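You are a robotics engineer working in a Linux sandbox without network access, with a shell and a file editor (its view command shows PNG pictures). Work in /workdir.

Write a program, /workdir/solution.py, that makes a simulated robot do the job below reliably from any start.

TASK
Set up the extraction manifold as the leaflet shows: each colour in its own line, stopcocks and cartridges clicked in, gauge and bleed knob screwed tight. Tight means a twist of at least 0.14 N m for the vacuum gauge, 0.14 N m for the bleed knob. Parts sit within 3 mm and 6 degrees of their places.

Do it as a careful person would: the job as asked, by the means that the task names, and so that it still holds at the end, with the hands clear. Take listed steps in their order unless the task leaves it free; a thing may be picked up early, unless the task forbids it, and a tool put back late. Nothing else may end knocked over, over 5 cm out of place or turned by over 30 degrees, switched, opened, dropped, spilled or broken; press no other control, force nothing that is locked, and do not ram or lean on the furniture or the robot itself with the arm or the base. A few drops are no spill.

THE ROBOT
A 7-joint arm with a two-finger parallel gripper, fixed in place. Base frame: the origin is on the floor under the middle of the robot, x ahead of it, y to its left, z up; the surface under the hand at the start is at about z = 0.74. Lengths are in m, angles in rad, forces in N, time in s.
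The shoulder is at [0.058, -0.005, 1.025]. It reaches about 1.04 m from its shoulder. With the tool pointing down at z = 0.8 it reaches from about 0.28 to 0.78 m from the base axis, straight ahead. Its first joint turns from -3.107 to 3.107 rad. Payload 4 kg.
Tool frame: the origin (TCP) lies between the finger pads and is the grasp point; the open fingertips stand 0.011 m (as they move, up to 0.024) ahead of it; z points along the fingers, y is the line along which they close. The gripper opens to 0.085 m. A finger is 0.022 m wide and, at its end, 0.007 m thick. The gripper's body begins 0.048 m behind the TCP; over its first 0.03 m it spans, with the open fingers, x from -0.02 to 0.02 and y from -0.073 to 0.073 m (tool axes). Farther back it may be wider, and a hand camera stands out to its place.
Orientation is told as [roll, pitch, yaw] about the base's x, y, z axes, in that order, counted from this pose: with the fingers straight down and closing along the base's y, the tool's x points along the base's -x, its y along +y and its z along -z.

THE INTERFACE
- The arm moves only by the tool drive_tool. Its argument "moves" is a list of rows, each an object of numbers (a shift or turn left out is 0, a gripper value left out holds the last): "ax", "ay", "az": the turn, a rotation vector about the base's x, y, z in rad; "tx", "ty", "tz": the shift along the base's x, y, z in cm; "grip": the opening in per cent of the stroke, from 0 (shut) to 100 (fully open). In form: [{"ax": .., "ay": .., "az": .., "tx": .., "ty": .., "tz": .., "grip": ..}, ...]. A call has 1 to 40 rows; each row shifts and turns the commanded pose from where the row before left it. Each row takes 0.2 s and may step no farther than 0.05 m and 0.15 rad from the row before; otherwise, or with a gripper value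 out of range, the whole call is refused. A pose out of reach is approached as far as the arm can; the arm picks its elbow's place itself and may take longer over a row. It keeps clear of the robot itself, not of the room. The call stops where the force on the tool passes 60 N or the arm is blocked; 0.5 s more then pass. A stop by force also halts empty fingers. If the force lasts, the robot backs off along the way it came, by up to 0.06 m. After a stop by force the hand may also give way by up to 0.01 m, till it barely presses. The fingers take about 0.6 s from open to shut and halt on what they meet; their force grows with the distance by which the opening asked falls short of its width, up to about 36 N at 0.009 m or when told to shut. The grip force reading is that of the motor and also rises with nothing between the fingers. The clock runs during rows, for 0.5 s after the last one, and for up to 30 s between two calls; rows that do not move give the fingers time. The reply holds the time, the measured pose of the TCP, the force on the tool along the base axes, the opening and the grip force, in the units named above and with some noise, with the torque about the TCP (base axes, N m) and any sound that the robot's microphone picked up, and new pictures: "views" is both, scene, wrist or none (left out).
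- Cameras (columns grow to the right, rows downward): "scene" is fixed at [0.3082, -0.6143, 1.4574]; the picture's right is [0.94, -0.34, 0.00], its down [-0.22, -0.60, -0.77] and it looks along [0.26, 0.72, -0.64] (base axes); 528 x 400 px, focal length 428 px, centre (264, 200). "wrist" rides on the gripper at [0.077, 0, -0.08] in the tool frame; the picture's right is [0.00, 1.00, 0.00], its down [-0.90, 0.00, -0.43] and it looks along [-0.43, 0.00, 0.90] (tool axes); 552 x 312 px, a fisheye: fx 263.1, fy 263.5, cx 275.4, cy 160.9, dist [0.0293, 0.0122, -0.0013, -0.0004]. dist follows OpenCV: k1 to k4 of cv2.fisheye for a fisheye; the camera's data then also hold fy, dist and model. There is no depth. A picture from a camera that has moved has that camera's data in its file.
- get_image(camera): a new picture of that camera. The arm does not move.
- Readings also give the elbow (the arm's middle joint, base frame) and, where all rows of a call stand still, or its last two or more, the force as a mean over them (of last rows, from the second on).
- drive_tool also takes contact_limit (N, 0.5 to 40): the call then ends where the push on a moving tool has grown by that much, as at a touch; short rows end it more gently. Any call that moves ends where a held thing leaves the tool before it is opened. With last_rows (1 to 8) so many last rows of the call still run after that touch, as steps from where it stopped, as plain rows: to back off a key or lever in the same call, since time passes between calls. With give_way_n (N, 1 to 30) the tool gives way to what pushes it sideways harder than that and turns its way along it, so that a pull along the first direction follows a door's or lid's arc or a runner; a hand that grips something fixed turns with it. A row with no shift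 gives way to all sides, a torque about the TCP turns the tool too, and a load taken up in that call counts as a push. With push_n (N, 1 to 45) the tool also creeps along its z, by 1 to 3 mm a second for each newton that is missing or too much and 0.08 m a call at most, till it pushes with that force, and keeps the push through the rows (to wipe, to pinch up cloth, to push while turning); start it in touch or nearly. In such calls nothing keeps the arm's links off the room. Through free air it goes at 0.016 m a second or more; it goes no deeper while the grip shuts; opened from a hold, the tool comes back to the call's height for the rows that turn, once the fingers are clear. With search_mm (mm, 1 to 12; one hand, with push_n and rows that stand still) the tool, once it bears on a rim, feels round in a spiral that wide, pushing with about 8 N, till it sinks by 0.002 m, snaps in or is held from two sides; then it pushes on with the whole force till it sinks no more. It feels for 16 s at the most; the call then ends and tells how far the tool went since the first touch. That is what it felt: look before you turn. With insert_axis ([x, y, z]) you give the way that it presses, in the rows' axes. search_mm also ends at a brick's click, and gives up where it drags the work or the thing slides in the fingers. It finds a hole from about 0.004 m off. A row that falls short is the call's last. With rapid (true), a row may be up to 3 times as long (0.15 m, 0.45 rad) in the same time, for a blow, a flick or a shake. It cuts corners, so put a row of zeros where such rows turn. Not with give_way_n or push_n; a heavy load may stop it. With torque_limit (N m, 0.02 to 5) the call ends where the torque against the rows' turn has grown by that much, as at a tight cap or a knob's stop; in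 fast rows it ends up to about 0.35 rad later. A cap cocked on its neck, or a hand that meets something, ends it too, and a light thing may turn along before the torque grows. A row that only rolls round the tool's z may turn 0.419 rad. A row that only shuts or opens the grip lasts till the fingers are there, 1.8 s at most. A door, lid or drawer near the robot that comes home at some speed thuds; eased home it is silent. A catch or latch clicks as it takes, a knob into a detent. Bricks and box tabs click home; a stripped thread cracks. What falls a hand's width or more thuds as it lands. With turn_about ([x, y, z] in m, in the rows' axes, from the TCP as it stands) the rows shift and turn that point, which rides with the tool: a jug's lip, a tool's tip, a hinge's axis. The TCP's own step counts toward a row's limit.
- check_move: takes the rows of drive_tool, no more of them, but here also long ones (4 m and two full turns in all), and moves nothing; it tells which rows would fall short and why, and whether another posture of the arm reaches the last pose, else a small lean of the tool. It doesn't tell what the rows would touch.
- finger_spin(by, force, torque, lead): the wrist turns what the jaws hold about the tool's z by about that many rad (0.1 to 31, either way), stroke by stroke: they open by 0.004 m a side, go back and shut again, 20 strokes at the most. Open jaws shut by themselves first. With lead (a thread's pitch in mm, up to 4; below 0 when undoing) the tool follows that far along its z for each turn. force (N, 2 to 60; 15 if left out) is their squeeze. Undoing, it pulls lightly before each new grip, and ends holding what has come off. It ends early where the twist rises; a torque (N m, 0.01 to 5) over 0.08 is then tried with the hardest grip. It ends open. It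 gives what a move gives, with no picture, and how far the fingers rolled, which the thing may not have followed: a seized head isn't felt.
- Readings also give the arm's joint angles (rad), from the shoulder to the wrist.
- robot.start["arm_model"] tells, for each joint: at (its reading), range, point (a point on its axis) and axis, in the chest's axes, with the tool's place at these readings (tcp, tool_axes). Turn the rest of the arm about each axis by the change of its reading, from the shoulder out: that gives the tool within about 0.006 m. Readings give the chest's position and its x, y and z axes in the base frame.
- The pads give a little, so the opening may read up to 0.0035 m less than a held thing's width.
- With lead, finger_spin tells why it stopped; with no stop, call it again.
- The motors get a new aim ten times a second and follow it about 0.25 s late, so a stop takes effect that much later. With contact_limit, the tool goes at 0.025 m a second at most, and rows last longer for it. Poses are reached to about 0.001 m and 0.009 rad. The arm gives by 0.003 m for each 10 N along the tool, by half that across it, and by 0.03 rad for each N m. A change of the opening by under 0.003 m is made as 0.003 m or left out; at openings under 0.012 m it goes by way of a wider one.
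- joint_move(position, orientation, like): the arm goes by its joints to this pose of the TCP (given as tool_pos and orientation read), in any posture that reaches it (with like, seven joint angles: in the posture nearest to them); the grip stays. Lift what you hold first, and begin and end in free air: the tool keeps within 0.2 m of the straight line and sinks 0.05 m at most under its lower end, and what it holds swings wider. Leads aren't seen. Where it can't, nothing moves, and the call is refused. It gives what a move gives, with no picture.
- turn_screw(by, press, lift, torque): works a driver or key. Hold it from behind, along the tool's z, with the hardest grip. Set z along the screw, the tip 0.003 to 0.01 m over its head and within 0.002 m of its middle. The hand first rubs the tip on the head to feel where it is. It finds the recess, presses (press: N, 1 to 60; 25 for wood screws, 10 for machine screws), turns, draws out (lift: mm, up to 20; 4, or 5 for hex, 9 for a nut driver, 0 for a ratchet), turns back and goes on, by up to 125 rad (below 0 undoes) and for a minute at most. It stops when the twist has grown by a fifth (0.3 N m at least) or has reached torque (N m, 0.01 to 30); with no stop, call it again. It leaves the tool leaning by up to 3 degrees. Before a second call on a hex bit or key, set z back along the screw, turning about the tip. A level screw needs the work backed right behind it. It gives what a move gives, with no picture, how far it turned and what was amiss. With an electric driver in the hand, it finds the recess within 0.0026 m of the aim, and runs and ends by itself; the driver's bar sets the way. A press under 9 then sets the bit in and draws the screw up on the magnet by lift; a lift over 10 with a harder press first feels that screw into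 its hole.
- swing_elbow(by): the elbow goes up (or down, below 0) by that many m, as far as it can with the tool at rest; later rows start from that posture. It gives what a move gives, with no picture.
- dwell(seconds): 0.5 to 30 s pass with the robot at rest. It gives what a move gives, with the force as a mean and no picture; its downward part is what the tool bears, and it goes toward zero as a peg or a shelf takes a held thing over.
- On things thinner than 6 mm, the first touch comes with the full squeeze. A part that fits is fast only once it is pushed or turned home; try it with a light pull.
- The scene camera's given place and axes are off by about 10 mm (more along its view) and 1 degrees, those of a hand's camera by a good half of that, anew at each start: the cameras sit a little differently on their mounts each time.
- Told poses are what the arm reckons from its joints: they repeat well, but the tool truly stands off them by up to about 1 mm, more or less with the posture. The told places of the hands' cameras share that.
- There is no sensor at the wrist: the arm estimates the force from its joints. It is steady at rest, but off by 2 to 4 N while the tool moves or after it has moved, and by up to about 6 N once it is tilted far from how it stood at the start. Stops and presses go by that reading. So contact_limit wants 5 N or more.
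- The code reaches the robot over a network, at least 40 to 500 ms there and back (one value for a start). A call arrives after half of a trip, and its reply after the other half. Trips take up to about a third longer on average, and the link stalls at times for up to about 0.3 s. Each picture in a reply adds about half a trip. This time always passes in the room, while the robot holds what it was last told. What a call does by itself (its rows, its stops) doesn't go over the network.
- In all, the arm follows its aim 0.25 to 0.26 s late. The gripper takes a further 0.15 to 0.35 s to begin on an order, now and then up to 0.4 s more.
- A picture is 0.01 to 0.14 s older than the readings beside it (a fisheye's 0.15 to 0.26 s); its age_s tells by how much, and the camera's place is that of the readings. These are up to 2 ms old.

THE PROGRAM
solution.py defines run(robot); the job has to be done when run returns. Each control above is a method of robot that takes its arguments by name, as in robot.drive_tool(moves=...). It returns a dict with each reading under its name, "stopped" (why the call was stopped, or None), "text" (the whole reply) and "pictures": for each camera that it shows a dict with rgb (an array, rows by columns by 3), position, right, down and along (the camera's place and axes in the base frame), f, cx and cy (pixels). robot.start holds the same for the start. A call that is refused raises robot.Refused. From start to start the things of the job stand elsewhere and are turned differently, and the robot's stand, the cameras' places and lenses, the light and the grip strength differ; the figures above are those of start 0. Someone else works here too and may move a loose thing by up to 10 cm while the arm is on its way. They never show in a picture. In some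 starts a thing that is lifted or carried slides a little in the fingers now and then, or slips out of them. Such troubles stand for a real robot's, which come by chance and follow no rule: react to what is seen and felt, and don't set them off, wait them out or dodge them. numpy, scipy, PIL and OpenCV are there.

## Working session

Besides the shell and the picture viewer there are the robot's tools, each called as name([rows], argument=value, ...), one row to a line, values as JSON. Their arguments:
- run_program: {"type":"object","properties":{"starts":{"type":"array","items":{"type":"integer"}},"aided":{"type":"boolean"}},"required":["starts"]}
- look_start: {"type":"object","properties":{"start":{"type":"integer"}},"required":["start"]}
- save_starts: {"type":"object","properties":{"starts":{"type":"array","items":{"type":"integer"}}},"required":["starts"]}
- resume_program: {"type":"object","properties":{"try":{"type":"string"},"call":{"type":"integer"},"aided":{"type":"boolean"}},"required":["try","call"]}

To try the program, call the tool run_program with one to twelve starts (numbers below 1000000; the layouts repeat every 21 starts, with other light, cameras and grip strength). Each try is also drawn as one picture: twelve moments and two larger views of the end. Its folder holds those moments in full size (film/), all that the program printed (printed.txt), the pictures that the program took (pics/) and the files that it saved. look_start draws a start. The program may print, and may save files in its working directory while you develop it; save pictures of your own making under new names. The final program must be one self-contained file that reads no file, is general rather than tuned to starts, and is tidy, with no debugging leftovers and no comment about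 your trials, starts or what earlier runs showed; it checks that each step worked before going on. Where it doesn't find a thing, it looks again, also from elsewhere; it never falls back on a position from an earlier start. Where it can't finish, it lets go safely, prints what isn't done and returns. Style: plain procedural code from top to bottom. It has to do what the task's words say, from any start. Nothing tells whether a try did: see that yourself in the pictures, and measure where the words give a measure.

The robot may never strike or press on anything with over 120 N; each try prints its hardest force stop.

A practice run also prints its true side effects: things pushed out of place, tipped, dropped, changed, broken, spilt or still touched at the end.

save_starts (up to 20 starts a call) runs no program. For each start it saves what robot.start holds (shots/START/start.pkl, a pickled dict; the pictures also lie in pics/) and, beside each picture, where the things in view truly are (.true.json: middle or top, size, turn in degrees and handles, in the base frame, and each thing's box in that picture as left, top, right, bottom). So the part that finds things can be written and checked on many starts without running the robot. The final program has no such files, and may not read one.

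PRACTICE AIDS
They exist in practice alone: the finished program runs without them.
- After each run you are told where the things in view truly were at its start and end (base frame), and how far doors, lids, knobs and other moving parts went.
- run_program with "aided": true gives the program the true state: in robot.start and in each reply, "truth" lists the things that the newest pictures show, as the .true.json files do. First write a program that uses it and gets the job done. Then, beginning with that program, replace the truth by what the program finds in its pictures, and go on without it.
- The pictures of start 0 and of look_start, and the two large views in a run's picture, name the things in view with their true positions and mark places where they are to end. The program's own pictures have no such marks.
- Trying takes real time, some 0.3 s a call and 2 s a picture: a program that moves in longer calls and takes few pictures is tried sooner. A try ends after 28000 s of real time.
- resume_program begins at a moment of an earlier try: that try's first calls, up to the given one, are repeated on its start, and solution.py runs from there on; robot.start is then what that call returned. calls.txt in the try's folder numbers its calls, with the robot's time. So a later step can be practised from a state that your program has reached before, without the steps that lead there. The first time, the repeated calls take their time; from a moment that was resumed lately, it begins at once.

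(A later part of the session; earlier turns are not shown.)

run_program(starts=[0,3,6,18], aided=true)

```text
start 0: the program ran to its end; ended at 3095 s after 1037 calls; force stops 0; side effects: none; picture: runs/025_start0/film.png
truly, at the start (base frame, m): glass vacuum chamber middle [0.71, 0.253, 0.794], turned -5.0 degrees; tube carrier middle [0.412, 0.443, 0.783], turned 34.0 degrees; chamber lid middle [0.4, 0.221, 0.76], turned -104.0 degrees; collection tube middle [0.609, 0.431, 0.784], turned -91.0 degrees; sample cup middle [0.482, -0.249, 0.764], turned -78.0 degrees; collection tube middle [0.611, 0.523, 0.784], turned -91.0 degrees; sample cup middle [0.357, -0.059, 0.764], turned -176.0 degrees; collection tube middle [0.608, 0.385, 0.784], turned -91.0 degrees; sample cup middle [0.507, 0.013, 0.764], turned 62.0 degrees; collection tube middle [0.61, 0.477, 0.784], turned -91.0 degrees; sample cup middle [0.597, -0.285, 0.764], turned 108.0 degrees; stopcock middle [0.662, -0.04, 0.746], turned -13.0 degrees; sorbent cartridge middle [0.56, 0.386, 0.779], turned -91.0 degrees; stopcock middle [0.599, 0.015, 0.746], turned 122.0 degrees; sorbent cartridge middle [0.561, 0.432, 0.779], turned -91.0 degrees; stopcock middle [0.615, -0.225, 0.746], turned -94.0 degrees
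truly, at the end (base frame, m): glass vacuum chamber middle [0.575, 0.2, 0.794], turned 37.0 degrees; tube carrier middle [0.555, 0.173, 0.794], turned 37.0 degrees; chamber lid middle [0.555, 0.173, 0.861], turned 37.0 degrees; sample cup middle [0.482, -0.249, 0.764], turned -78.0 degrees; sample cup middle [0.357, -0.059, 0.764], turned -176.0 degrees; sample cup middle [0.507, 0.013, 0.764], turned 62.0 degrees; sample cup middle [0.597, -0.285, 0.764], turned 108.0 degrees; stopcock middle [0.5, 0.127, 0.879], turned 35.0 degrees; sorbent cartridge middle [0.56, 0.386, 0.779], turned -91.0 degrees; stopcock middle [0.532, 0.151, 0.879], turned 45.0 degrees; sorbent cartridge middle [0.561, 0.432, 0.779], turned -91.0 degrees; stopcock middle [0.583, 0.189, 0.879], turned 34.0 degrees; sorbent cartridge middle [0.563, 0.524, 0.779], turned -91.0 degrees; stopcock middle [0.616, 0.215, 0.881], turned 78.0 degrees; sorbent cartridge middle [0.562, 0.478, 0.779], turned -91.0 degrees; vacuum gauge middle [0.665, 0.295, 0.836], turned 120.0 degrees
Stopped at: stopcock of the blue line: it looks different from each side. Not done: stopcock of the blue line,

start 3: the program ran to its end; ended at 1847 s after 715 calls; force stops 0; side effects: none; picture: runs/025_start3/film.png
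truly, at the start (base frame, m): glass vacuum chamber middle [0.66, 0.138, 0.794], turned 81.0 degrees; tube carrier middle [0.45, 0.391, 0.783], turned -143.0 degrees; chamber lid middle [0.445, 0.195, 0.76], turned 9.0 degrees; collection tube middle [0.663, 0.405, 0.784], turned -118.0 degrees; sample cup middle [0.418, -0.25, 0.764], turned 25.0 degrees; collection tube middle [0.705, 0.487, 0.784], turned -118.0 degrees; sample cup middle [0.536, 0.041, 0.764], turned 56.0 degrees; collection tube middle [0.641, 0.364, 0.784], turned -118.0 degrees; sample cup middle [0.722, -0.242, 0.764], turned -118.0 degrees; collection tube middle [0.684, 0.446, 0.784], turned -118.0 degrees; sample cup middle [0.405, 0.087, 0.764], turned 61.0 degrees; stopcock middle [0.541, -0.156, 0.746], turned -150.0 degrees; sorbent cartridge middle [0.599, 0.387, 0.779], turned -118.0 degrees; stopcock middle [0.745, -0.149, 0.746], turned -25.0 degrees; sorbent cartridge middle [0.62, 0.427, 0.779], turned -118.0 degrees; stopcock middle [0.562, -0.206, 0.746], turned 145.0 degrees
truly, at the end (base frame, m): glass vacuum chamber middle [0.637, 0.127, 0.794], turned 88.0 degrees; tube carrier middle [0.644, 0.094, 0.794], turned 89.0 degrees; chamber lid middle [0.644, 0.094, 0.861], turned 88.0 degrees; sample cup middle [0.647, 0.167, 0.969], turned 144.0 degrees; sample cup middle [0.642, 0.023, 0.969], turned -65.0 degrees; sample cup middle [0.643, 0.062, 0.969], turned -30.0 degrees; sample cup middle [0.645, 0.127, 0.969], turned 60.0 degrees; stopcock middle [0.645, 0.022, 0.879], turned 88.0 degrees; sorbent cartridge middle [0.642, 0.022, 0.924], turned -151.0 degrees; stopcock middle [0.647, 0.062, 0.879], turned 89.0 degrees; sorbent cartridge middle [0.643, 0.062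, 0.924], turned 149.0 degrees; stopcock middle [0.648, 0.126, 0.879], turned 89.0 degrees; sorbent cartridge middle [0.645, 0.127, 0.924], turned -151.0 degrees; stopcock middle [0.649, 0.166, 0.879], turned 85.0 degrees; sorbent cartridge middle [0.646, 0.167, 0.924], turned 133.0 degrees; vacuum gauge middle [0.617, 0.256, 0.836], turned 139.0 degrees
The manifold is set up.

start 6: the program ran to its end; ended at 221 s after 63 calls; force stops 0; side effects: none; picture: runs/025_start6/film.png
truly, at the start (base frame, m): glass vacuum chamber middle [0.727, 0.208, 0.794], turned -10.0 degrees; tube carrier middle [0.393, 0.429, 0.783], turned 15.0 degrees; chamber lid middle [0.497, 0.212, 0.76], turned -89.0 degrees; collection tube middle [0.655, 0.408, 0.784], turned -113.0 degrees; sample cup middle [0.505, -0.063, 0.764], turned -179.0 degrees; collection tube middle [0.691, 0.493, 0.784], turned -113.0 degrees; sample cup middle [0.464, -0.131, 0.764], turned 134.0 degrees; collection tube middle [0.637, 0.366, 0.784], turned -113.0 degrees; sample cup middle [0.439, -0.272, 0.764], turned -144.0 degrees; collection tube middle [0.673, 0.45, 0.784], turned -113.0 degrees; sample cup middle [0.64, -0.322, 0.764], turned 133.0 degrees; stopcock middle [0.358, 0.12, 0.746], turned -125.0 degrees; sorbent cartridge middle [0.593, 0.385, 0.779], turned -113.0 degrees; stopcock middle [0.596, -0.312, 0.746], turned -28.0 degrees; sorbent cartridge middle [0.611, 0.427, 0.779], turned -113.0 degrees; stopcock middle [0.652, 0.029, 0.746], turned 139.0 degrees
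truly, at the end (base frame, m): glass vacuum chamber middle [0.727, 0.208, 0.794], turned -10.0 degrees; tube carrier middle [0.393, 0.429, 0.783], turned 15.0 degrees; chamber lid middle [0.497, 0.212, 0.76], turned -89.0 degrees; collection tube middle [0.655, 0.408, 0.784], turned -113.0 degrees; sample cup middle [0.505, -0.063, 0.764], turned -179.0 degrees; collection tube middle [0.691, 0.493, 0.784], turned -113.0 degrees; sample cup middle [0.464, -0.131, 0.764], turned 134.0 degrees; collection tube middle [0.637, 0.366, 0.784], turned -113.0 degrees; sample cup middle [0.439, -0.272, 0.764], turned -144.0 degrees; collection tube middle [0.673, 0.45, 0.784], turned -113.0 degrees; sample cup middle [0.64, -0.322, 0.764], turned 133.0 degrees; stopcock middle [0.358, 0.12, 0.746], turned -125.0 degrees; sorbent cartridge middle [0.593, 0.385, 0.779], turned -113.0 degrees; stopcock middle [0.596, -0.312, 0.746], turned -28.0 degrees; sorbent cartridge middle [0.611, 0.427, 0.779], turned -113.0 degrees; stopcock middle [0.652, 0.029, 0.746], turned 139.0 degrees
Stopped at: there is no room to take hold of the chamber. Not done: carrier, tube of the red line, tube of the

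start 18: the program ran to its end; ended at 2547 s after 834 calls; force stops 0; side effects: none; picture: runs/025_start18/film.png
truly, at the start (base frame, m): glass vacuum chamber middle [0.764, 0.147, 0.794], turned -85.0 degrees; tube carrier middle [0.399, 0.196, 0.783], turned -169.0 degrees; chamber lid middle [0.478, -0.008, 0.76], turned -100.0 degrees; collection tube middle [0.633, 0.173, 0.784], turned -90.0 degrees; sample cup middle [0.357, -0.361, 0.764], turned -40.0 degrees; collection tube middle [0.633, 0.265, 0.784], turned -90.0 degrees; sample cup middle [0.484, -0.402, 0.764], turned -5.0 degrees; collection tube middle [0.634, 0.127, 0.784], turned -90.0 degrees; sample cup middle [0.631, -0.236, 0.764], turned -173.0 degrees; collection tube middle [0.633, 0.219, 0.784], turned -90.0 degrees; sample cup middle [0.494, -0.19, 0.764], turned -9.0 degrees; stopcock middle [0.65, -0.555, 0.746], turned 78.0 degrees; sorbent cartridge middle [0.586, 0.127, 0.779], turned -90.0 degrees; stopcock middle [0.48, -0.46, 0.746], turned 16.0 degrees; sorbent cartridge middle [0.585, 0.173, 0.779], turned -90.0 degrees; stopcock middle [0.664, -0.469, 0.746], turned -12.0 degrees
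truly, at the end (base frame, m): glass vacuum chamber middle [0.648, -0.022, 0.794], turned -129.0 degrees; tube carrier middle [0.658, 0.007, 0.794], turned -129.0 degrees; chamber lid middle [0.509, -0.055, 0.789], turned -121.0 degrees; collection tube middle [0.703, 0.064, 0.797], turned -99.0 degrees; sample cup middle [0.357, -0.361, 0.764], turned -40.0 degrees; collection tube middle [0.678, 0.033, 0.797], turned 21.0 degrees; sample cup middle [0.484, -0.402, 0.764], turned -5.0 degrees; collection tube middle [0.638, -0.017, 0.797], turned -9.0 degrees; sample cup middle [0.631, -0.236, 0.764], turned -173.0 degrees; collection tube middle [0.613, -0.048, 0.797], turned -53.0 degrees; sample cup middle [0.494, -0.19, 0.764], turned -9.0 degrees; stopcock middle [0.65, -0.555, 0.746], turned 78.0 degrees; sorbent cartridge middle [0.585, 0.126, 0.779], turned -90.0 degrees; stopcock middle [0.48, -0.46, 0.746], turned 16.0 degrees; sorbent cartridge middle [0.586, 0.172, 0.779], turned -90.0 degrees; stopcock middle [0.664, -0.469, 0.746], turned -12.0 degrees
Stopped at: lid: the lid can't be found. Not done: lid, bleed knob, gauge, stopcock of the red line, stopcock
```

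```bash
cd /workdir; python3 lg.py 025 | cut -c1-150; for s in 0 3 18; do python3 lg.py 025_start$s 0 120 'slid|chamber 0.*T:' | tail -7 | cut -c1-140; done
```

```text
== 025_start0
28 seek #0 lid 0.26  at 0.401 0.226 0.740 -103 T:1.3,4.8,0.5 0.7deg
46 confirm #13 leaflet 0.22 d 1.7,2.7,0.0 r 0.0,0.0,0.0
46 seek #21 gauge 0.29  at 0.409 0.026 0.740 0
61 slide 10 [0.68 0.25] -0.095 [0.54 0.17] 0.985 True
75 confirm #33 chamber 0.10 d 2.2,0.5,0.0 r 0.0,0.0,-1.5 T:-16.9,-3.5,0.0 15.9deg
241 confirm #91 lid 0.02 d -1.6,0.6,0.0 r 0.0,0.0,-0.0 T:none
319 hold #114 gauge 0.28 d -0.1,-0.0,0.4 r 0.0,0.0,0.0
321 hold #116 gauge 0.25 d -0.1,-0.0,0.8 r 0.0,0.0,0.0
333 grip ('stopcock', 0) (17, True) -3.830
370 hold #126 stopcock0 0.28 d -0.1,-1.2,-0.6 r -0.4,-0.2,1.5 T:-2.8,-0.5,-0.6 2.8deg tilt6
374 seat stopcock0 left 5.1 F [3.8, 0.2, 1.1] touch
377 recheck #129 lid 0.32 d 0.0,-0.6,0.0 r -0.0,-0.0,-0.0 T:-2.0,-3.2,0.5 -0.9deg
377 hold #130 stopcock0 0.33 d 0.4,-1.0,0.1 r -0.2,-0.1,-1.8 T:-1.6,-2.1,-0.0 -0.9deg tilt5
414 grip ('stopcock', 1) (3, True) -2.714
... 67 more
1033 SAID Stopped at: stopcock of the blue line: it looks different from each side. Not done: stopcock of the blue line, cartridge of the red line, ca
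refused 2 [1035 3095s cpu614] END pics 305
== 025_start18
54 slide 10 [0.75 0.18] -1.476 [ 0.65 -0.  ] -2.316 True
226 confirm #86 lid 0.02 d -3.6,-2.1,0.0 r 0.0,0.0,2.1 T:none
249 hold #92 lid 0.07 d 1.0,-0.7,1.0 r 0.2,0.1,-3.9 T:5.1,-7.8,0.6 13.2deg tilt47
251 hold #94 lid 0.05 d -0.3,1.0,-5.1 r 1.4,0.7,-2.8 T:2.1,-2.5,-2.8 18.3deg tilt18
253 seat lid left 9.4 F [-1.0, 1.6, 2.4] touch
256 hold #96 lid 0.12 d -0.7,0.1,-4.1 r 0.8,0.4,-4.8 T:-0.3,-0.8,-1.5 16.3deg
258 seat lid left 9.5 F [-0.1, 0.7, -3.1] touch
261 hold #98 lid 0.11 d -0.4,-0.1,-4.0 r 0.8,0.4,-4.5 T:-0.4,-1.3,-1.8 16.5deg tilt1
263 seat lid left 9.3 F [-0.6, 1.5, -1.1] touch
266 hold #100 lid 0.11 d -0.7,0.5,-4.0 r 1.1,0.5,-4.7 T:0.0,-0.7,-1.5 16.4deg tilt1
268 seat lid left 9.5 F [0.1, 1.3, -3.0] touch
271 hold #102 lid 0.12 d -0.7,0.6,-4.8 r 1.0,0.5,-5.1 T:-0.1,-0.2,-2.5 16.0deg tilt1
273 seat lid left 9.5 F [-0.4, 2.3, -0.8] touch
276 hold #104 lid 0.12 d -0.5,-0.0,-3.9 r 0.7,0.4,-4.3 T:-0.5,-0.8,-1.2 16.8deg
... 88 more
819 SAID Stopped at: lid: the lid can't be found. Not done: lid, bleed knob, gauge, stopcock of the red line, stopcock of the yellow line, stopcock of
refused 13 [821 2547s cpu212] END pics 333
== 025_start3
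56 slide 2 [0.66 0.11] 1.414 [0.64 0.09] 1.534 True
292 hold #108 gauge 0.19 d -0.0,-0.1,-0.1 r -0.0,0.0,0.0
294 hold #110 gauge 0.21 d -0.0,-0.1,-0.6 r -0.0,0.0,0.0
342 confirm #123 stopcock0 0.35 d -0.9,-0.4,-1.5 r -0.4,0.7,-4.8 T:-1.0,0.5,-0.7 -0.4deg
413 grip ('stopcock', 2) (14, True) -3.556
528 hold #170 cartridge0 0.60 d -0.5,-0.2,2.9 r 0.1,1.4,0.0 T:-0.1,0.5,2.0 tilt1
578 hold #186 cartridge2 0.24 d 0.1,0.1,4.4 r -0.1,0.4,0.0 T:none
580 hold #188 cartridge2 0.37 d 0.3,0.4,3.9 r -0.0,0.1,-0.0 T:none
714 SAID The manifold is set up.
refused 1 [714 1847s cpu67] END pics 156
== 025_start6
61 slide 19 [0.69 0.2 ] -0.172 [0.63 0.2 ] -1.732 False
61 SAID Stopped at: there is no room to take hold of the chamber. Not done: carrier, tube of the red line, tube of the yellow line, tube of the green 
refused 0 [63 220s cpu39] END pics 27
85 confirm #35 chamber 0.56 d 0.9,-0.6,0.0 r 0.0,0.0,0.4 T:-2.3,-1.8,0.0 0.2deg
85 confirm #36 chamber 0.62 d -0.4,1.1,0.0 r 0.0,0.0,-0.6 T:-2.4,-0.8,0.0 -0.3deg
89 confirm #37 chamber 0.52 d 0.5,-1.0,0.0 r 0.0,0.0,0.5 T:-2.1,-1.7,0.0 0.2deg
89 confirm #38 chamber 0.59 d -0.4,0.9,0.0 r 0.0,0.0,-0.4 T:-2.4,-0.9,0.0 -0.2deg
104 recheck #43 chamber 0.57 d -0.4,-1.1,0.0 r 0.0,0.0,-0.1 T:-2.7,-2.0,0.0 -0.3deg
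106 recheck #45 chamber 0.55 d 0.1,0.2,0.0 r 0.0,0.0,0.0 T:-2.7,-1.8,0.0 -0.3deg
115 recheck #47 chamber 0.55 d 0.2,0.5,0.0 r 0.0,0.0,-0.1 T:-2.4,-1.3,0.0 -0.4deg
70 confirm #31 chamber 0.47 d -1.2,-0.3,0.0 r 0.0,0.0,0.1 T:-2.0,0.1,0.0 0.6deg
70 confirm #32 chamber 0.59 d -0.2,0.1,0.0 r 0.0,0.0,-0.1 T:-2.1,0.2,0.0 0.5deg
74 confirm #33 chamber 0.46 d 0.1,0.1,0.0 r 0.0,0.0,0.0 T:-2.0,0.3,0.0 0.5deg
74 confirm #34 chamber 0.58 d -0.2,-0.1,0.0 r 0.0,0.0,-0.0 T:-2.2,0.3,0.0 0.5deg
89 recheck #39 chamber 0.56 d -0.3,0.2,0.0 r 0.0,0.0,-0.0 T:-2.5,0.4,0.0 0.5deg
91 recheck #41 chamber 0.55 d -0.2,-0.3,0.0 r 0.0,0.0,0.0 T:-2.7,0.2,0.0 0.5deg
98 recheck #43 chamber 0.52 d -0.0,-0.3,0.0 r 0.0,0.0,-0.1 T:-2.7,-0.1,0.0 0.4deg
62 slid [0.6256, 0.0334, 0.847] [6.2, 9.3, -0.1] 0.008
70 confirm #31 chamber 0.64 d 1.2,2.0,0.0 r 0.0,0.0,0.4 T:1.6,-0.4,0.0 0.1deg
70 confirm #32 chamber 0.72 d -0.2,-0.2,0.0 r 0.0,0.0,-0.1 T:1.3,-0.6,0.0 0.1deg
74 confirm #33 chamber 0.65 d -0.1,0.1,0.0 r 0.0,0.0,0.1 T:1.3,-0.6,0.0 0.2deg
74 confirm #34 chamber 0.72 d 0.2,-0.5,0.0 r 0.0,0.0,-0.1 T:1.4,-1.0,0.0 0.0deg
89 recheck #39 chamber 0.62 d -0.6,0.6,0.0 r 0.0,0.0,-0.1 T:0.8,-0.4,0.0 -0.0deg
91 recheck #41 chamber 0.65 d 0.2,-0.1,0.0 r 0.0,0.0,0.1 T:1.0,-0.5,0.0 0.1deg
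```

View /workdir/runs/025_start3/film.png

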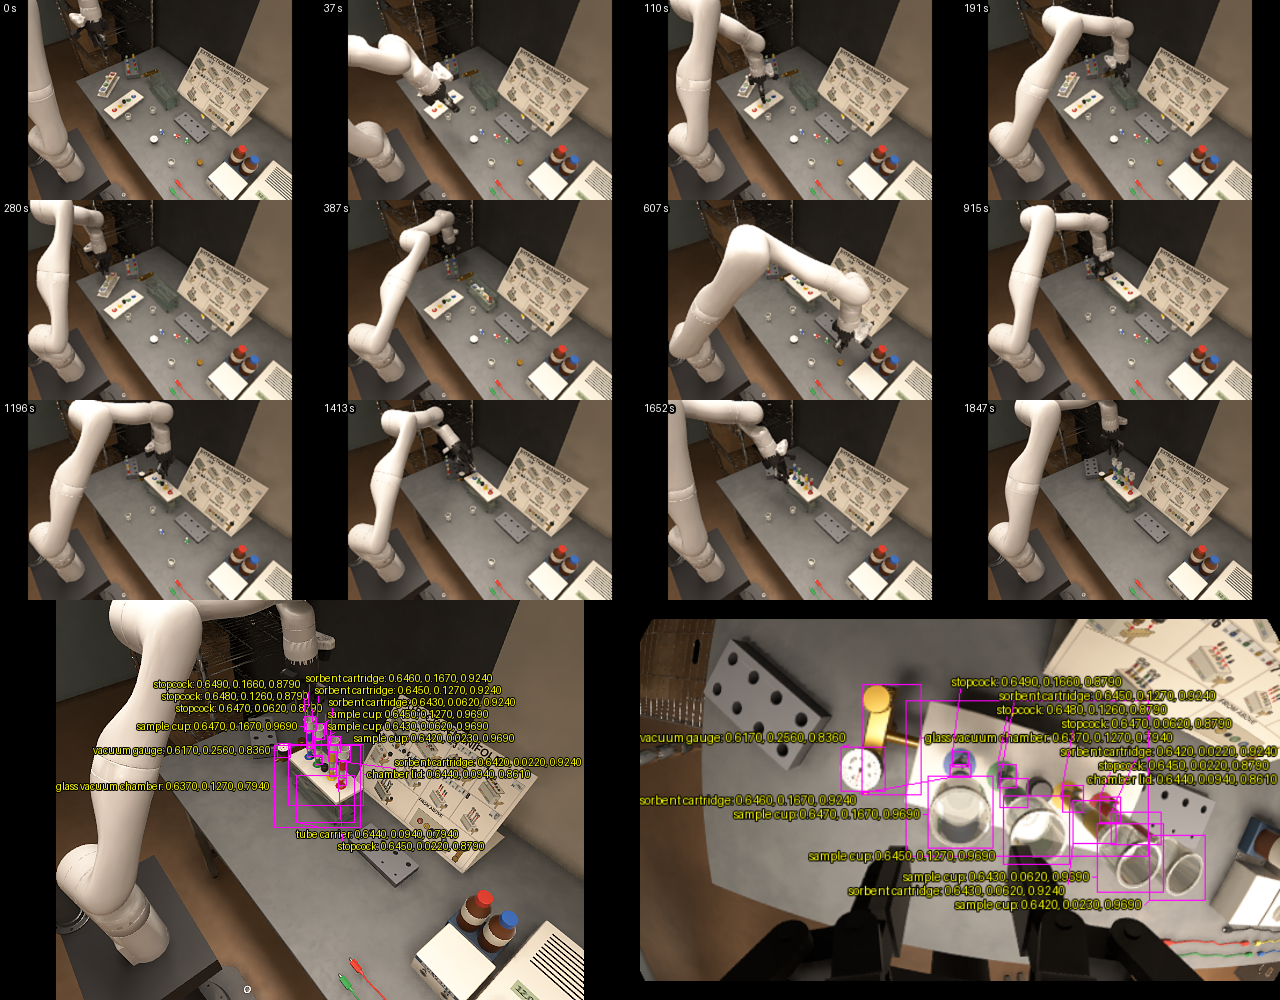

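```bash
cd /workdir && wc -l src/*.py && cat src/a_shapes.py src/b_vision.py
```

```text
  307 src/a_shapes.py
  140 src/b_vision.py
  221 src/c_search.py
  230 src/d_motion.py
  169 src/e_things.py
  430 src/f_job.py
   60 src/z_debug.py
 1557 total
"""Sets up the extraction manifold as its leaflet shows.

Every thing is described by a few cylinders and boxes. The same description serves to find
it in the hand camera's pictures (by fitting its edges) and to keep the hand clear of it.
Poses are 4 x 4 matrices; a part's origin is the middle of its foot, its z points up.
"""
import collections
import functools
import heapq
import itertools

import cv2
import numpy as np
from numpy.linalg import inv as inverse
from scipy.spatial.transform import Rotation

TABLE = 0.74
UP = np.array([0.0, 0.0, 1.0])

# What a surface looks like. Where two meet, the earlier one tells what edge to look for.
RED, YELLOW, GREEN, BLUE, BRASS, TINTED, DARK, BRIGHT, PALE, PLAIN, GLASS = range(11)
COLOURS = ("red", "yellow", "green", "blue")
HUES = ((0, 24), (46, 24), (130, 55), (220, 40), (42, 30))  # middle and half width, degrees
LINES = (-0.072, -0.032, 0.032, 0.072)              # along the chamber, in the colours' order
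STUDS = {"bleed knob": (0.1603, -0.036), "gauge": (0.1603, 0.032)}
SLOTS = (-0.069, -0.023, 0.023, 0.069)              # along the rack and the holder
ROWS = {"tube": 0.024, "cartridge": -0.024}         # across the rack
HEIGHT = {"tube": 0.080, "cartridge": 0.070, "stopcock": 0.035, "cup": 0.048, "gauge": 0.028, "bleed knob": 0.025}

# How wide a part is where it is held, how far over its foot the fingertips stand, what it goes into,
# how far over that thing's foot it comes to rest by its own weight, and how deep it has entered by then.
Part = collections.namedtuple("Part", "width level host height depth")
PARTS = {"carrier": Part(0.018, 0.066, "chamber", 0.011, 0.097),
         "tube": Part(0.0158, 0.064, "carrier", 0.006, 0.037),
         "lid": Part(0.022, 0.023, "chamber", 0.101, 0.007),
         "bleed knob": Part(0.0266, 0.012, "chamber", 0.0897, 0.001),
         "gauge": Part(0.0392, 0.013, "chamber", 0.085, 0.0055),
         "stopcock": Part(0.0117, 0.0265, "lid", 0.022, 0.005),
         "cartridge": Part(0.0158, 0.051, "lid", 0.049, 0.007),
         "cup": Part(0.0281, 0.028, "lid", 0.104, 0.014)}


class Stuck(Exception):
    """A step that can't be done."""


# ---------------------------------------------------------------- poses

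def pose(x=0.0, y=0.0, z=0.0, yaw=0.0, pitch=0.0):
    """A shift, then a turn about z, then a turn about the new y."""
    c, s, cp, sp = np.cos(yaw), np.sin(yaw), np.cos(pitch), np.sin(pitch)
    return np.array([[c * cp, -s, c * sp, x], [s * cp, c, s * sp, y], [-sp, 0, cp, z], [0, 0, 0, 1.0]])


def screw(step):
    """The pose of a shift (step[:3]) and a rotation vector (step[3:])."""
    T = pose(*step[:3])
    T[:3, :3] = cv2.Rodrigues(np.array(step[3:], float))[0]
    return T


def unscrew(T):
    return np.r_[T[:3, 3], Rotation.from_matrix(T[:3, :3]).as_rotvec()]


def apply(T, points):
    return np.asarray(points) @ T[:3, :3].T + T[:3, 3]


def raised(T, height):
    return pose(z=height) @ T


def yaw_of(T):
    """The turn about the vertical, told by the y axis, which leaning leaves level."""
    return np.arctan2(-T[0, 1], T[1, 1])


def wrap(angle):
    return (angle + np.pi) % (2 * np.pi) - np.pi


def apart(A, B):
    return np.linalg.norm(A[:3, 3] - B[:3, 3])


# ---------------------------------------------------------------- shapes

def cylinder(radius, z0, z1, look, x=0.0, y=0.0, frame=np.eye(4)):
    return frame @ pose(x, y, (z0 + z1) / 2), np.array([radius, radius, (z1 - z0) / 2]), True, look


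def disc(radius, z, look, x=0.0, y=0.0):
    return cylinder(radius, z - 0.0001, z + 0.0001, look, x, y)


def box(x0, x1, y0, y1, z0, z1, look, frame=np.eye(4)):
    low, high = np.array([x0, y0, z0]), np.array([x1, y1, z1])
    return frame @ pose(*(low + high) / 2), abs(high - low) / 2, False, look


def solids(pieces):
    """Pieces as arrays: their frames, half sizes, whether they are round, and looks."""
    return tuple(np.array(column) for column in zip(*pieces))


def placed(shape, T):
    return (T @ shape[0],) + shape[1:]


def joined(shapes):
    return tuple(np.concatenate(column) for column in zip(*shapes))


def picked(shape, which):
    return tuple(column[which] for column in shape)


@functools.lru_cache(None)
def shape_of(kind, colour=None):
    lines = list(enumerate(LINES))
    along_x, along_y = pose(pitch=np.pi / 2), pose(yaw=np.pi / 2, pitch=np.pi / 2)
    if kind == "chamber":
        pieces = [box(-.108, .108, s * .0365, s * .0445, 0, .108, GLASS) for s in (-1, 1)]
        pieces += [box(s * .100, s * .108, -.0445, .0445, 0, .108, GLASS) for s in (-1, 1)]
        pieces += [disc(.007, .0005, DARK, s * .0952, t * .0321) for s in (-1, 1) for t in (-1, 1)]
        pieces += [box(x - .014, x + .014, -.0447, -.0446, .0158, .0273, c) for c, x in lines]
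        pieces += [box(-.09, .09, -.0445, -.044, .013, .030, PLAIN)]
        pieces += [cylinder(.004, .0805, .0905, BRASS, *xy) for xy in STUDS.values()]
        pieces += [box(.150, .171, -.0495, .045, .0626, .0805, BRASS),
                   cylinder(.005, .108, .150, BRASS, frame=pose(z=.0715) @ along_x),
                   cylinder(.004, .045, .069, BRASS, frame=pose(.1603, 0, .0715) @ along_y),
                   cylinder(.005, 0, .0626, BRASS, .1603, 0)]
    elif kind == "carrier":
        pieces = [box(-.0985, .0985, -.0345, .0345, 0, .006, PLAIN), box(-.0985, .0985, -.018, .018, .006, .0422, PLAIN),
                  cylinder(.006, .0422, .068, PLAIN), cylinder(.009, .068, .086, PLAIN)]
        pieces += [disc(.0157, .0424, c, x) for c, x in lines] + [disc(.0103, .0425, PLAIN, x) for x in LINES]
    elif kind == "lid":
        pieces = [box(-.098, .098, -.0345, .0345, 0, .007, PLAIN), box(-.112, .112, -.048, .048, .007, .0181, PLAIN),
                  box(-.1115, .1115, -.0478, .0478, .0181, .0183, BRIGHT),
                  cylinder(.007, .0184, .025, DARK), cylinder(.011, .025, .040, DARK)]
        for c, x in lines:
            pieces += [disc(.0143, .0184, c, x), cylinder(.0062, .0185, .027, PALE, x), disc(.0022, .027, DARK, x)]
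    elif kind == "tube":
        pieces = [cylinder(.0075, 0, .0525, PLAIN), cylinder(.008, .0525, .0783, colour), cylinder(.0082, .0783, .080, BRIGHT),
                  disc(.0066, .080, PLAIN)]
    elif kind == "cartridge":
        pieces = [cylinder(.002, 0, .008, PALE), cylinder(.007, .008, .032, PALE),
                  cylinder(.008, .032, .0625, colour), cylinder(.0079, .0625, .070, PALE)]
    elif kind == "stopcock":
        pieces = [cylinder(.002, 0, .008, PALE), cylinder(.0068, .008, .0248, colour), cylinder(.006, .0248, .035, PALE),
                  cylinder(.003, -.0115, 0, PALE, frame=pose(z=.0165) @ along_y),
                  box(-.002, .002, -.014, -.0115, .0095, .0235, colour), disc(.0022, .035, PLAIN)]
    elif kind == "cup":
        pieces = [cylinder(.0042, 0, .015, PALE), cylinder(.009, .015, .019, PALE), cylinder(.014, .019, .0474, PALE),
                  disc(.015, .0475, BRIGHT), disc(.0126, .0476, PLAIN)]
    elif kind == "gauge":
        pieces = [cylinder(.010, 0, .0125, PLAIN), cylinder(.0195, .0123, .025, DARK), cylinder(.0199, .025, .0279, PALE),
                  disc(.0182, .028, BRIGHT), disc(.0019, .0283, DARK)]
    elif kind == "bleed knob":
        pieces = [cylinder(.010, 0, .0135, BRASS), cylinder(.0135, .0135, .0253, BRASS)]
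    elif kind == "holder":
        pieces = [box(-.089, .089, -.044, .044, 0, .0179, PLAIN)]
        pieces += [disc(r, .018, DARK, x, y) for x in SLOTS for y, r in ((-.024, .003), (.024, .0066))]
    elif kind == "rack":
        pieces = [box(-.089, .089, -.044, .044, 0, .034, PLAIN)]
    elif kind == "full rack":
        pieces = [box(-.089, .089, -.044, .044, 0, .034, PLAIN)]
        for x in SLOTS:
            pieces += [cylinder(.008, .0565, .0825, TINTED, x, ROWS["tube"]), disc(.0078, .0826, PLAIN, x, ROWS["tube"]),
                       cylinder(.008, .036, .0665, TINTED, x, ROWS["cartridge"]),
                       cylinder(.0079, .0665, .074, BRIGHT, x, ROWS["cartridge"])]
    elif kind == "leaflet":
        sheet = pose(z=.003, pitch=0.52)
        pieces = [box(0, .001, -.2115, .2115, 0, .297, BRIGHT, sheet), box(.002, .16, -.21, .21, 0, .002, PLAIN)]
        pieces += [cylinder(.0085, -.0002, 0, c, frame=sheet @ pose(0, -.081 - .586 * x, .0425) @ along_x) for c, x in lines]
    else:   # the neighbour's apparatus: two bottles in a tray, beside white cases
        pieces = [box(-.035, .032, -.097, .036, 0, .019, BLUE), box(-.166, -.054, -.11, .02, 0, .0495, PLAIN),
                  box(-.166, -.054, -.11, .02, .0495, .05, BRIGHT), box(-.166, .122, -.4, -.115, 0, .055, PLAIN)]
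        for colour, y in ((RED, 0), (BLUE, -.0615)):
            pieces += [cylinder(.028, .019, .122, PLAIN, 0, y), cylinder(.0135, .124, .141, colour, 0, y)]
    return solids(pieces)


def surface(frame, half, is_round, spacing):
    """Points all over a piece."""
    ticks = [np.linspace(-h, h, int(np.ceil(2 * h / spacing)) + 1) for h in half]
    points = np.stack(np.meshgrid(*ticks), -1).reshape(-1, 3)
    points = points[(abs(points) > half - 1e-9).any(1)]
    if is_round:
        points[:, :2] *= (abs(points[:, :2]).max(1) / (np.hypot(*points[:, :2].T) + 1e-12))[:, None]
    return apply(frame, points)


def distances(shape, points, most=0.04):
    """How far each point lies outside the shape, up to most."""
    frames, halves, rounds, _ = shape
    centres, extents = frames[:, :3, 3], np.einsum("pij,pj->pi", abs(frames[:, :3, :3]), halves) + most
    near = np.flatnonzero(((centres + extents > points.min(0)) & (centres - extents < points.max(0))).all(1))
    point, piece = np.nonzero((abs(points[:, None] - centres[near]) < extents[near]).all(2))
    piece = near[piece]
    local = np.einsum("ni,nij->nj", points[point] - centres[piece], frames[piece, :3, :3])
    out, radial = abs(local) - halves[piece], np.hypot(local[:, 0], local[:, 1]) - halves[piece, 0]
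    out[rounds[piece], 0], out[rounds[piece], 1] = radial[rounds[piece]], -1
    least = np.full(len(points), most)
    np.minimum.at(least, point, np.linalg.norm(np.maximum(out, 0), axis=1) + np.minimum(out.max(1), 0))
    return least


def cast(shape, eye, targets):
    """The piece that each ray from the eye meets first (-1: none), and where (1: at the target)."""
    frames, halves, rounds, _ = shape
    start = np.einsum("pi,pij->pj", eye - frames[:, :3, 3], frames[:, :3, :3])
    way = ((targets - eye) @ frames[:, :3, :3]) + 1e-12
    start, halves = start[:, None], halves[:, None]
    one, other = (-halves - start) / way, (halves - start) / way
    enter, leave = np.minimum(one, other).max(2), np.maximum(one, other).min(2)
    a, b = (way[..., :2] ** 2).sum(2), (way * start)[..., :2].sum(2)
    square = b * b - a * ((start[..., :2] ** 2).sum(2) - halves[..., 0] ** 2)
    root = np.sqrt(np.maximum(square, 0))
    enter[rounds] = np.maximum(enter, (-b - root) / a)[rounds]
    leave[rounds] = np.where(square > 0, np.minimum(leave, (root - b) / a), -1)[rounds]
    enter[(enter > leave) | (enter < 0)] = np.inf
    depth = enter.min(0)
    return np.where(np.isfinite(depth), enter.argmin(0), -1), depth


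def outlines(shape, eye):
    """Points along the pieces' edges as the eye sees them, with tangents and their piece.

    Glass has none, nor has a print that is seen edge on.
    """
    found = []
    for i, (frame, half, is_round, look) in enumerate(zip(*shape)):
        local_eye = apply(inverse(frame), eye)
        if look == GLASS or half.min() < 0.0003 and abs(local_eye[half.argmin()]) < 0.25 * np.linalg.norm(local_eye):
            continue
        spacing = 0.012 * np.linalg.norm(local_eye)
        levels = (half[2],) if half[2] < 0.0005 else (half[2], -half[2])
        strokes = []
        if is_round:
            count = int(np.clip(6.3 * half[0] / spacing, 8, 32))
            turn = np.arange(count) * 2 * np.pi / count
            c, s, zero = np.cos(turn), np.sin(turn), np.zeros(count)
            for z in levels:
                found.append((apply(frame, np.c_[half[0] * c, half[0] * s, zero + z]),
                              np.c_[-s, c, zero] @ frame[:3, :3].T, np.full(count, i)))
            spread = np.arccos(half[0] / max(half[0], np.hypot(*local_eye[:2])))
            for side in np.arctan2(local_eye[1], local_eye[0]) + np.array([-spread, spread]):
                strokes.append(((half[0] * np.cos(side), half[0] * np.sin(side), 0), 2))
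        else:
            for s in (-1, 1):
                strokes += [((0, s * half[1], z), 0) for z in levels] + [((s * half[0], 0, z), 1) for z in levels]
                strokes += [((s * half[0], t * half[1], 0), 2) for t in (-1, 1)]
        for middle, axis in strokes:
            count = int(min(2 * half[axis] / spacing, 14))
            if count:
                steps = ((np.arange(count) + 0.5) / count * 2 - 1)[:, None] * half[axis] * np.eye(3)[axis]
                found.append((apply(frame, middle + steps), np.tile(frame[:3, axis], (count, 1)), np.full(count, i)))
    return joined(found)


def edges(shape, eye):
    """The edges that show: points, a step across each, and the look that the step leaves."""
    points, tangents, owner = outlines(shape, eye)
    across = np.cross(tangents, points - eye)
    across *= 0.0003 / (np.linalg.norm(across, axis=1)[:, None] + 1e-12)
    opaque = np.flatnonzero(shape[3] != GLASS)
    piece, depth = cast(picked(shape, opaque), eye, np.r_[points - across, points + across])
    piece, depth = np.where(piece < 0, -1, opaque[piece]).reshape(2, -1), depth.reshape(2, -1)
    looks = np.where(piece < 0, PLAIN, shape[3][piece])
    own = piece == owner
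    shows = (own[0] != own[1]) & (np.where(own[0], depth[1], depth[0]) > 0.985) & (looks[0] != looks[1])
    across[looks[1] < looks[0]] *= -1
    return points[shows], across[shows], looks.min(0)[shows]


# ---------------------------------------------------------------- the hand

OPEN = 0.0853
CAMERA = np.array([0.077, 0.0, -0.08])
SIGHT = np.array([-0.432, 0.0, 0.902])


def fingertip(gap):
    """How far the fingertips stand ahead of the TCP."""
    return np.sqrt(0.0575 ** 2 - (0.037 - (OPEN - gap) / 2) ** 2) - 0.033


def fingers(gap):
    """The fingers in the tool's frame."""
    tip, pieces = fingertip(gap), []
    for width, thickness, front, back in ((.011, .008, 0, .018), (.011, .013, .018, .041),
                                          (.0175, .033, .041, .060), (.020, .052, .060, .080)):
        outer = min(gap / 2 + thickness, 0.075)
        pieces += [box(-width, width, side * gap / 2, side * outer, tip - back, tip - front, PLAIN) for side in (-1, 1)]
    return solids(pieces)


@functools.lru_cache(None)
def hand(gap):
    """Fingers, palm, camera and wrist in the tool's frame, as points with a margin each (x, y, z, margin)."""
    pieces = [(piece, 0.007 if i < 4 else 0.011) for i, piece in enumerate(zip(*fingers(gap)))]
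    pieces += [(box(-.02, .02, -.071, .071, -.1, -.05, PLAIN), 0.014), (box(.03, .10, -.04, .04, -.14, -.065, PLAIN), 0.016),
               (cylinder(.045, -.36, -.09, PLAIN), 0.024)]
    return np.concatenate([np.insert(surface(*piece[:3], spacing), 3, max(spacing - 0.009, 0) / 2, axis=1)
                           for piece, spacing in pieces])


# ---------------------------------------------------------------- pictures

def develop(raw, tool, gap):
    """A hand camera's picture as layers (each colour, any colour, lightness) with its pose."""
    rgb = raw["rgb"].astype(np.float32) / 255
    sample = rgb[10:200:3, 40:-40:3].reshape(-1, 3)
    sample = sample[(sample.min(1) > 0.15) & (sample.max(1) < 0.95)]
    gain = np.ones(3, np.float32)
    for tolerance in (0.3, 0.12, 0.06):
        shown = sample * gain
        grey = sample[np.ptp(shown, axis=1) < tolerance * shown.max(1)]
        if len(grey) > 50:
            gain = np.median(grey.max(1)[:, None] / grey, axis=0)
    rgb = cv2.GaussianBlur(np.minimum(rgb * gain, 1), (0, 0), 0.6)
    hue, saturation, value = cv2.split(cv2.cvtColor(rgb, cv2.COLOR_RGB2HSV))
    layers = [saturation * value * np.clip(2 - 2 * abs((hue - middle + 180) % 360 - 180) / width, 0, 1)
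              for middle, width in HUES]
    u, _, vt = np.linalg.svd(np.array([raw["right"], raw["down"], raw["along"]], float).T)
    told = pose(*raw["position"])
    told[:3, :3] = u @ vt
    return {"layers": np.array(layers + [saturation * value, rgb.mean(2)], np.float32), "told": told, "pose": told, "tool": tool,
            "fingers": placed(fingers(gap), tool), "dist": raw["dist"],
            "focal": np.array([raw["f"], raw["fy"]]), "centre": np.array([raw["cx"], raw["cy"]])}


def project(picture, points):
    q = apply(inverse(picture["pose"]), points)
    radius = np.hypot(q[..., 0], q[..., 1]) + 1e-9
    angle = np.arctan2(radius, q[..., 2])
    a2, (k1, k2, k3, k4) = np.minimum(angle * angle, 2), picture["dist"]
    bent = angle * (1 + a2 * (k1 + a2 * (k2 + a2 * (k3 + a2 * k4))))
    return picture["centre"] + picture["focal"] * q[..., :2] * (bent / radius)[..., None]


def framed(picture, pixels, border=4):
    height, width = picture["layers"].shape[1:]
    u, v = pixels[..., 0], pixels[..., 1]
    return ((u > border) & (u < width - border) & (v > border) & (v < height - border)
            & (np.hypot(u - width / 2, v - height / 2) < 0.52 * width))


def in_front(shape, eye, points):
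    """The opaque pieces that might hide some of the points, and the first piece in any case."""
    middle = points.mean(0)
    way, offsets = middle - eye, shape[0][:, :3, 3] - eye
    aside = offsets - np.clip(offsets @ way / (way @ way), 0, 1)[:, None] * way
    near = np.linalg.norm(aside, axis=1) < np.linalg.norm(shape[1], axis=1) + np.linalg.norm(points - middle, axis=1).max()
    near[0] = True
    return picked(shape, near & (shape[3] != GLASS))


def measure(picture, shape, reach, blockers):
    """Looks for the shape's edges within reach (pixels).

    Gives their points, their offsets in pixels, the offsets' change with the points, and
    whether an edge was found.
    """
    eye = picture["pose"][:3, 3]
    points, across, looks = edges(shape, eye)
    if not len(points):
        return points, np.zeros(0), points, np.zeros(0, bool)
    pixels = project(picture, points)
    normal = project(picture, points + across) - pixels
    length = np.linalg.norm(normal, axis=1)[:, None]
    normal /= length
    free = framed(picture, pixels)
    blockers = in_front(joined([picture["fingers"]] + blockers), eye, points)
    for side in (-1.5, 1.5):
        free &= cast(blockers, eye, points + side * across / length)[1] > 1
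    points, looks, pixels, normal = points[free], looks[free], pixels[free], normal[free]
    if not len(points):
        return points, np.zeros(0), points, np.zeros(0, bool)
    steps, each = np.arange(-reach - 2.5, reach + 2.51, 0.5), np.arange(len(points))
    where = (pixels[:, None] + steps[:, None] * normal[:, None]).astype(np.float32)
    profiles = np.array([cv2.remap(layer, where, None, cv2.INTER_LINEAR, borderMode=cv2.BORDER_REPLICATE)
                         for layer in picture["layers"]])
    own, light, steps = profiles[np.minimum(looks, DARK), each], profiles[DARK], steps[4:-4]
    drop, darkening = own[:, 3:-5] - own[:, 5:-3], light[:, 3:-5] - light[:, 5:-3]
    purity = np.maximum(own - 0.01, 0) / (light + 0.1)
    shaded = -0.6 * darkening * np.clip((purity[:, :-8] - purity[:, 8:]) / 0.06, 0, 1)
    drop[looks < BRASS] = np.maximum(drop, shaded)[looks < BRASS]
    drop[looks == DARK] *= -1
    drop[looks == PALE] = np.maximum(drop, -0.25 * drop)[looks == PALE]
    drop[looks == BRASS] = np.maximum(drop, np.maximum(0.6 * darkening, -0.3 * darkening))[looks == BRASS]
    peaks = (drop[:, 1:-1] >= drop[:, :-2]) & (drop[:, 1:-1] >= drop[:, 2:])
    best = (peaks * drop[:, 1:-1] / (1 + (steps[1:-1] / reach) ** 2)).argmax(1) + 1
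    before, peak, after = (drop[each, best + k] for k in (-1, 0, 1))
    offsets = steps[best] + 0.25 * np.clip((after - before) / (2 * peak - before - after + 1e-6), -1, 1)
    found = peaks[each, best - 1] & (peak > 0.025)
    slopes = np.stack([((project(picture, points + 1e-4 * axis) - pixels) * normal).sum(1) / 1e-4
                       for axis in np.eye(3)], 1)
    return points, offsets, slopes, found


def equations(sighting, frame, reach):
    """Weighted rows that tell the sighting's offsets from a small screw in the frame, and the weights."""
    points, offsets, slopes, found = sighting
    slopes = slopes @ frame[:3, :3]
    rows = np.c_[slopes, np.cross(apply(inverse(frame), points), slopes)]
    weight = found * np.sqrt(min(1, 40 / max(found.sum(), 1))) / max(0.4, reach / 4)
    return rows * weight[:, None], offsets * weight, weight


def solve(rows, offsets, spreads, so_far):
    """The step that explains most of the offsets, keeping the sum of steps within its spreads."""
    trust, step = np.ones(len(offsets)), np.zeros(len(spreads))
    scale = 1.5 * np.median(abs(offsets[offsets != 0])) if offsets.any() else 1
    for shrink in (1, 0.8, 0.6, 0.5):
        trust = 1 / (1 + ((offsets - rows @ step) / max(scale * shrink * 2, 0.3)) ** 2)
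        scaled = rows * spreads
        step = spreads * np.linalg.solve(scaled.T @ (scaled * trust[:, None]) + np.eye(len(spreads)),
                                         scaled.T @ (trust * offsets) - so_far / np.maximum(spreads, 1e-9))
    return step


def fit(shape, T, pictures, spreads, frame, blockers):
    """Moves the shape from T onto its edges in the pictures.

    The spreads tell how far it may shift along and turn about the axes of the frame; besides, all
    edges may show a little too far out or in. Gives the pose and, for each edge point, whether it was met.
    """
    spreads, total, start = np.r_[spreads, 0.3], np.zeros(7), inverse(frame) @ T
    pixel = min(apart(picture["pose"], frame) / picture["focal"][0] for picture in pictures)
    for reach in np.clip(np.round(np.array([0.007, 0.005, 0.003, 0.0015, 0]) / pixel), 1.5, 12):
        here = frame @ screw(total[:6])
        sightings = [measure(picture, placed(shape, here @ start), reach, blockers) for picture in pictures]
        rows, offsets, weights = joined([equations(s, frame @ pose(*total[:3]), reach) for s in sightings])
        if len(offsets) < 8:
            return T, np.zeros(0, bool)
        total[6] = 0
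        total = total + solve(np.c_[rows, weights], offsets, spreads, total)
    _, offsets, _, found = joined(sightings)
    return frame @ screw(total[:6]) @ start, found & (abs(offsets) < 0.9)


def share_of(met, doubt=12):
    """The share of edge points that were met, counted lower where there are few."""
    return met.sum() / (len(met) + doubt)
```

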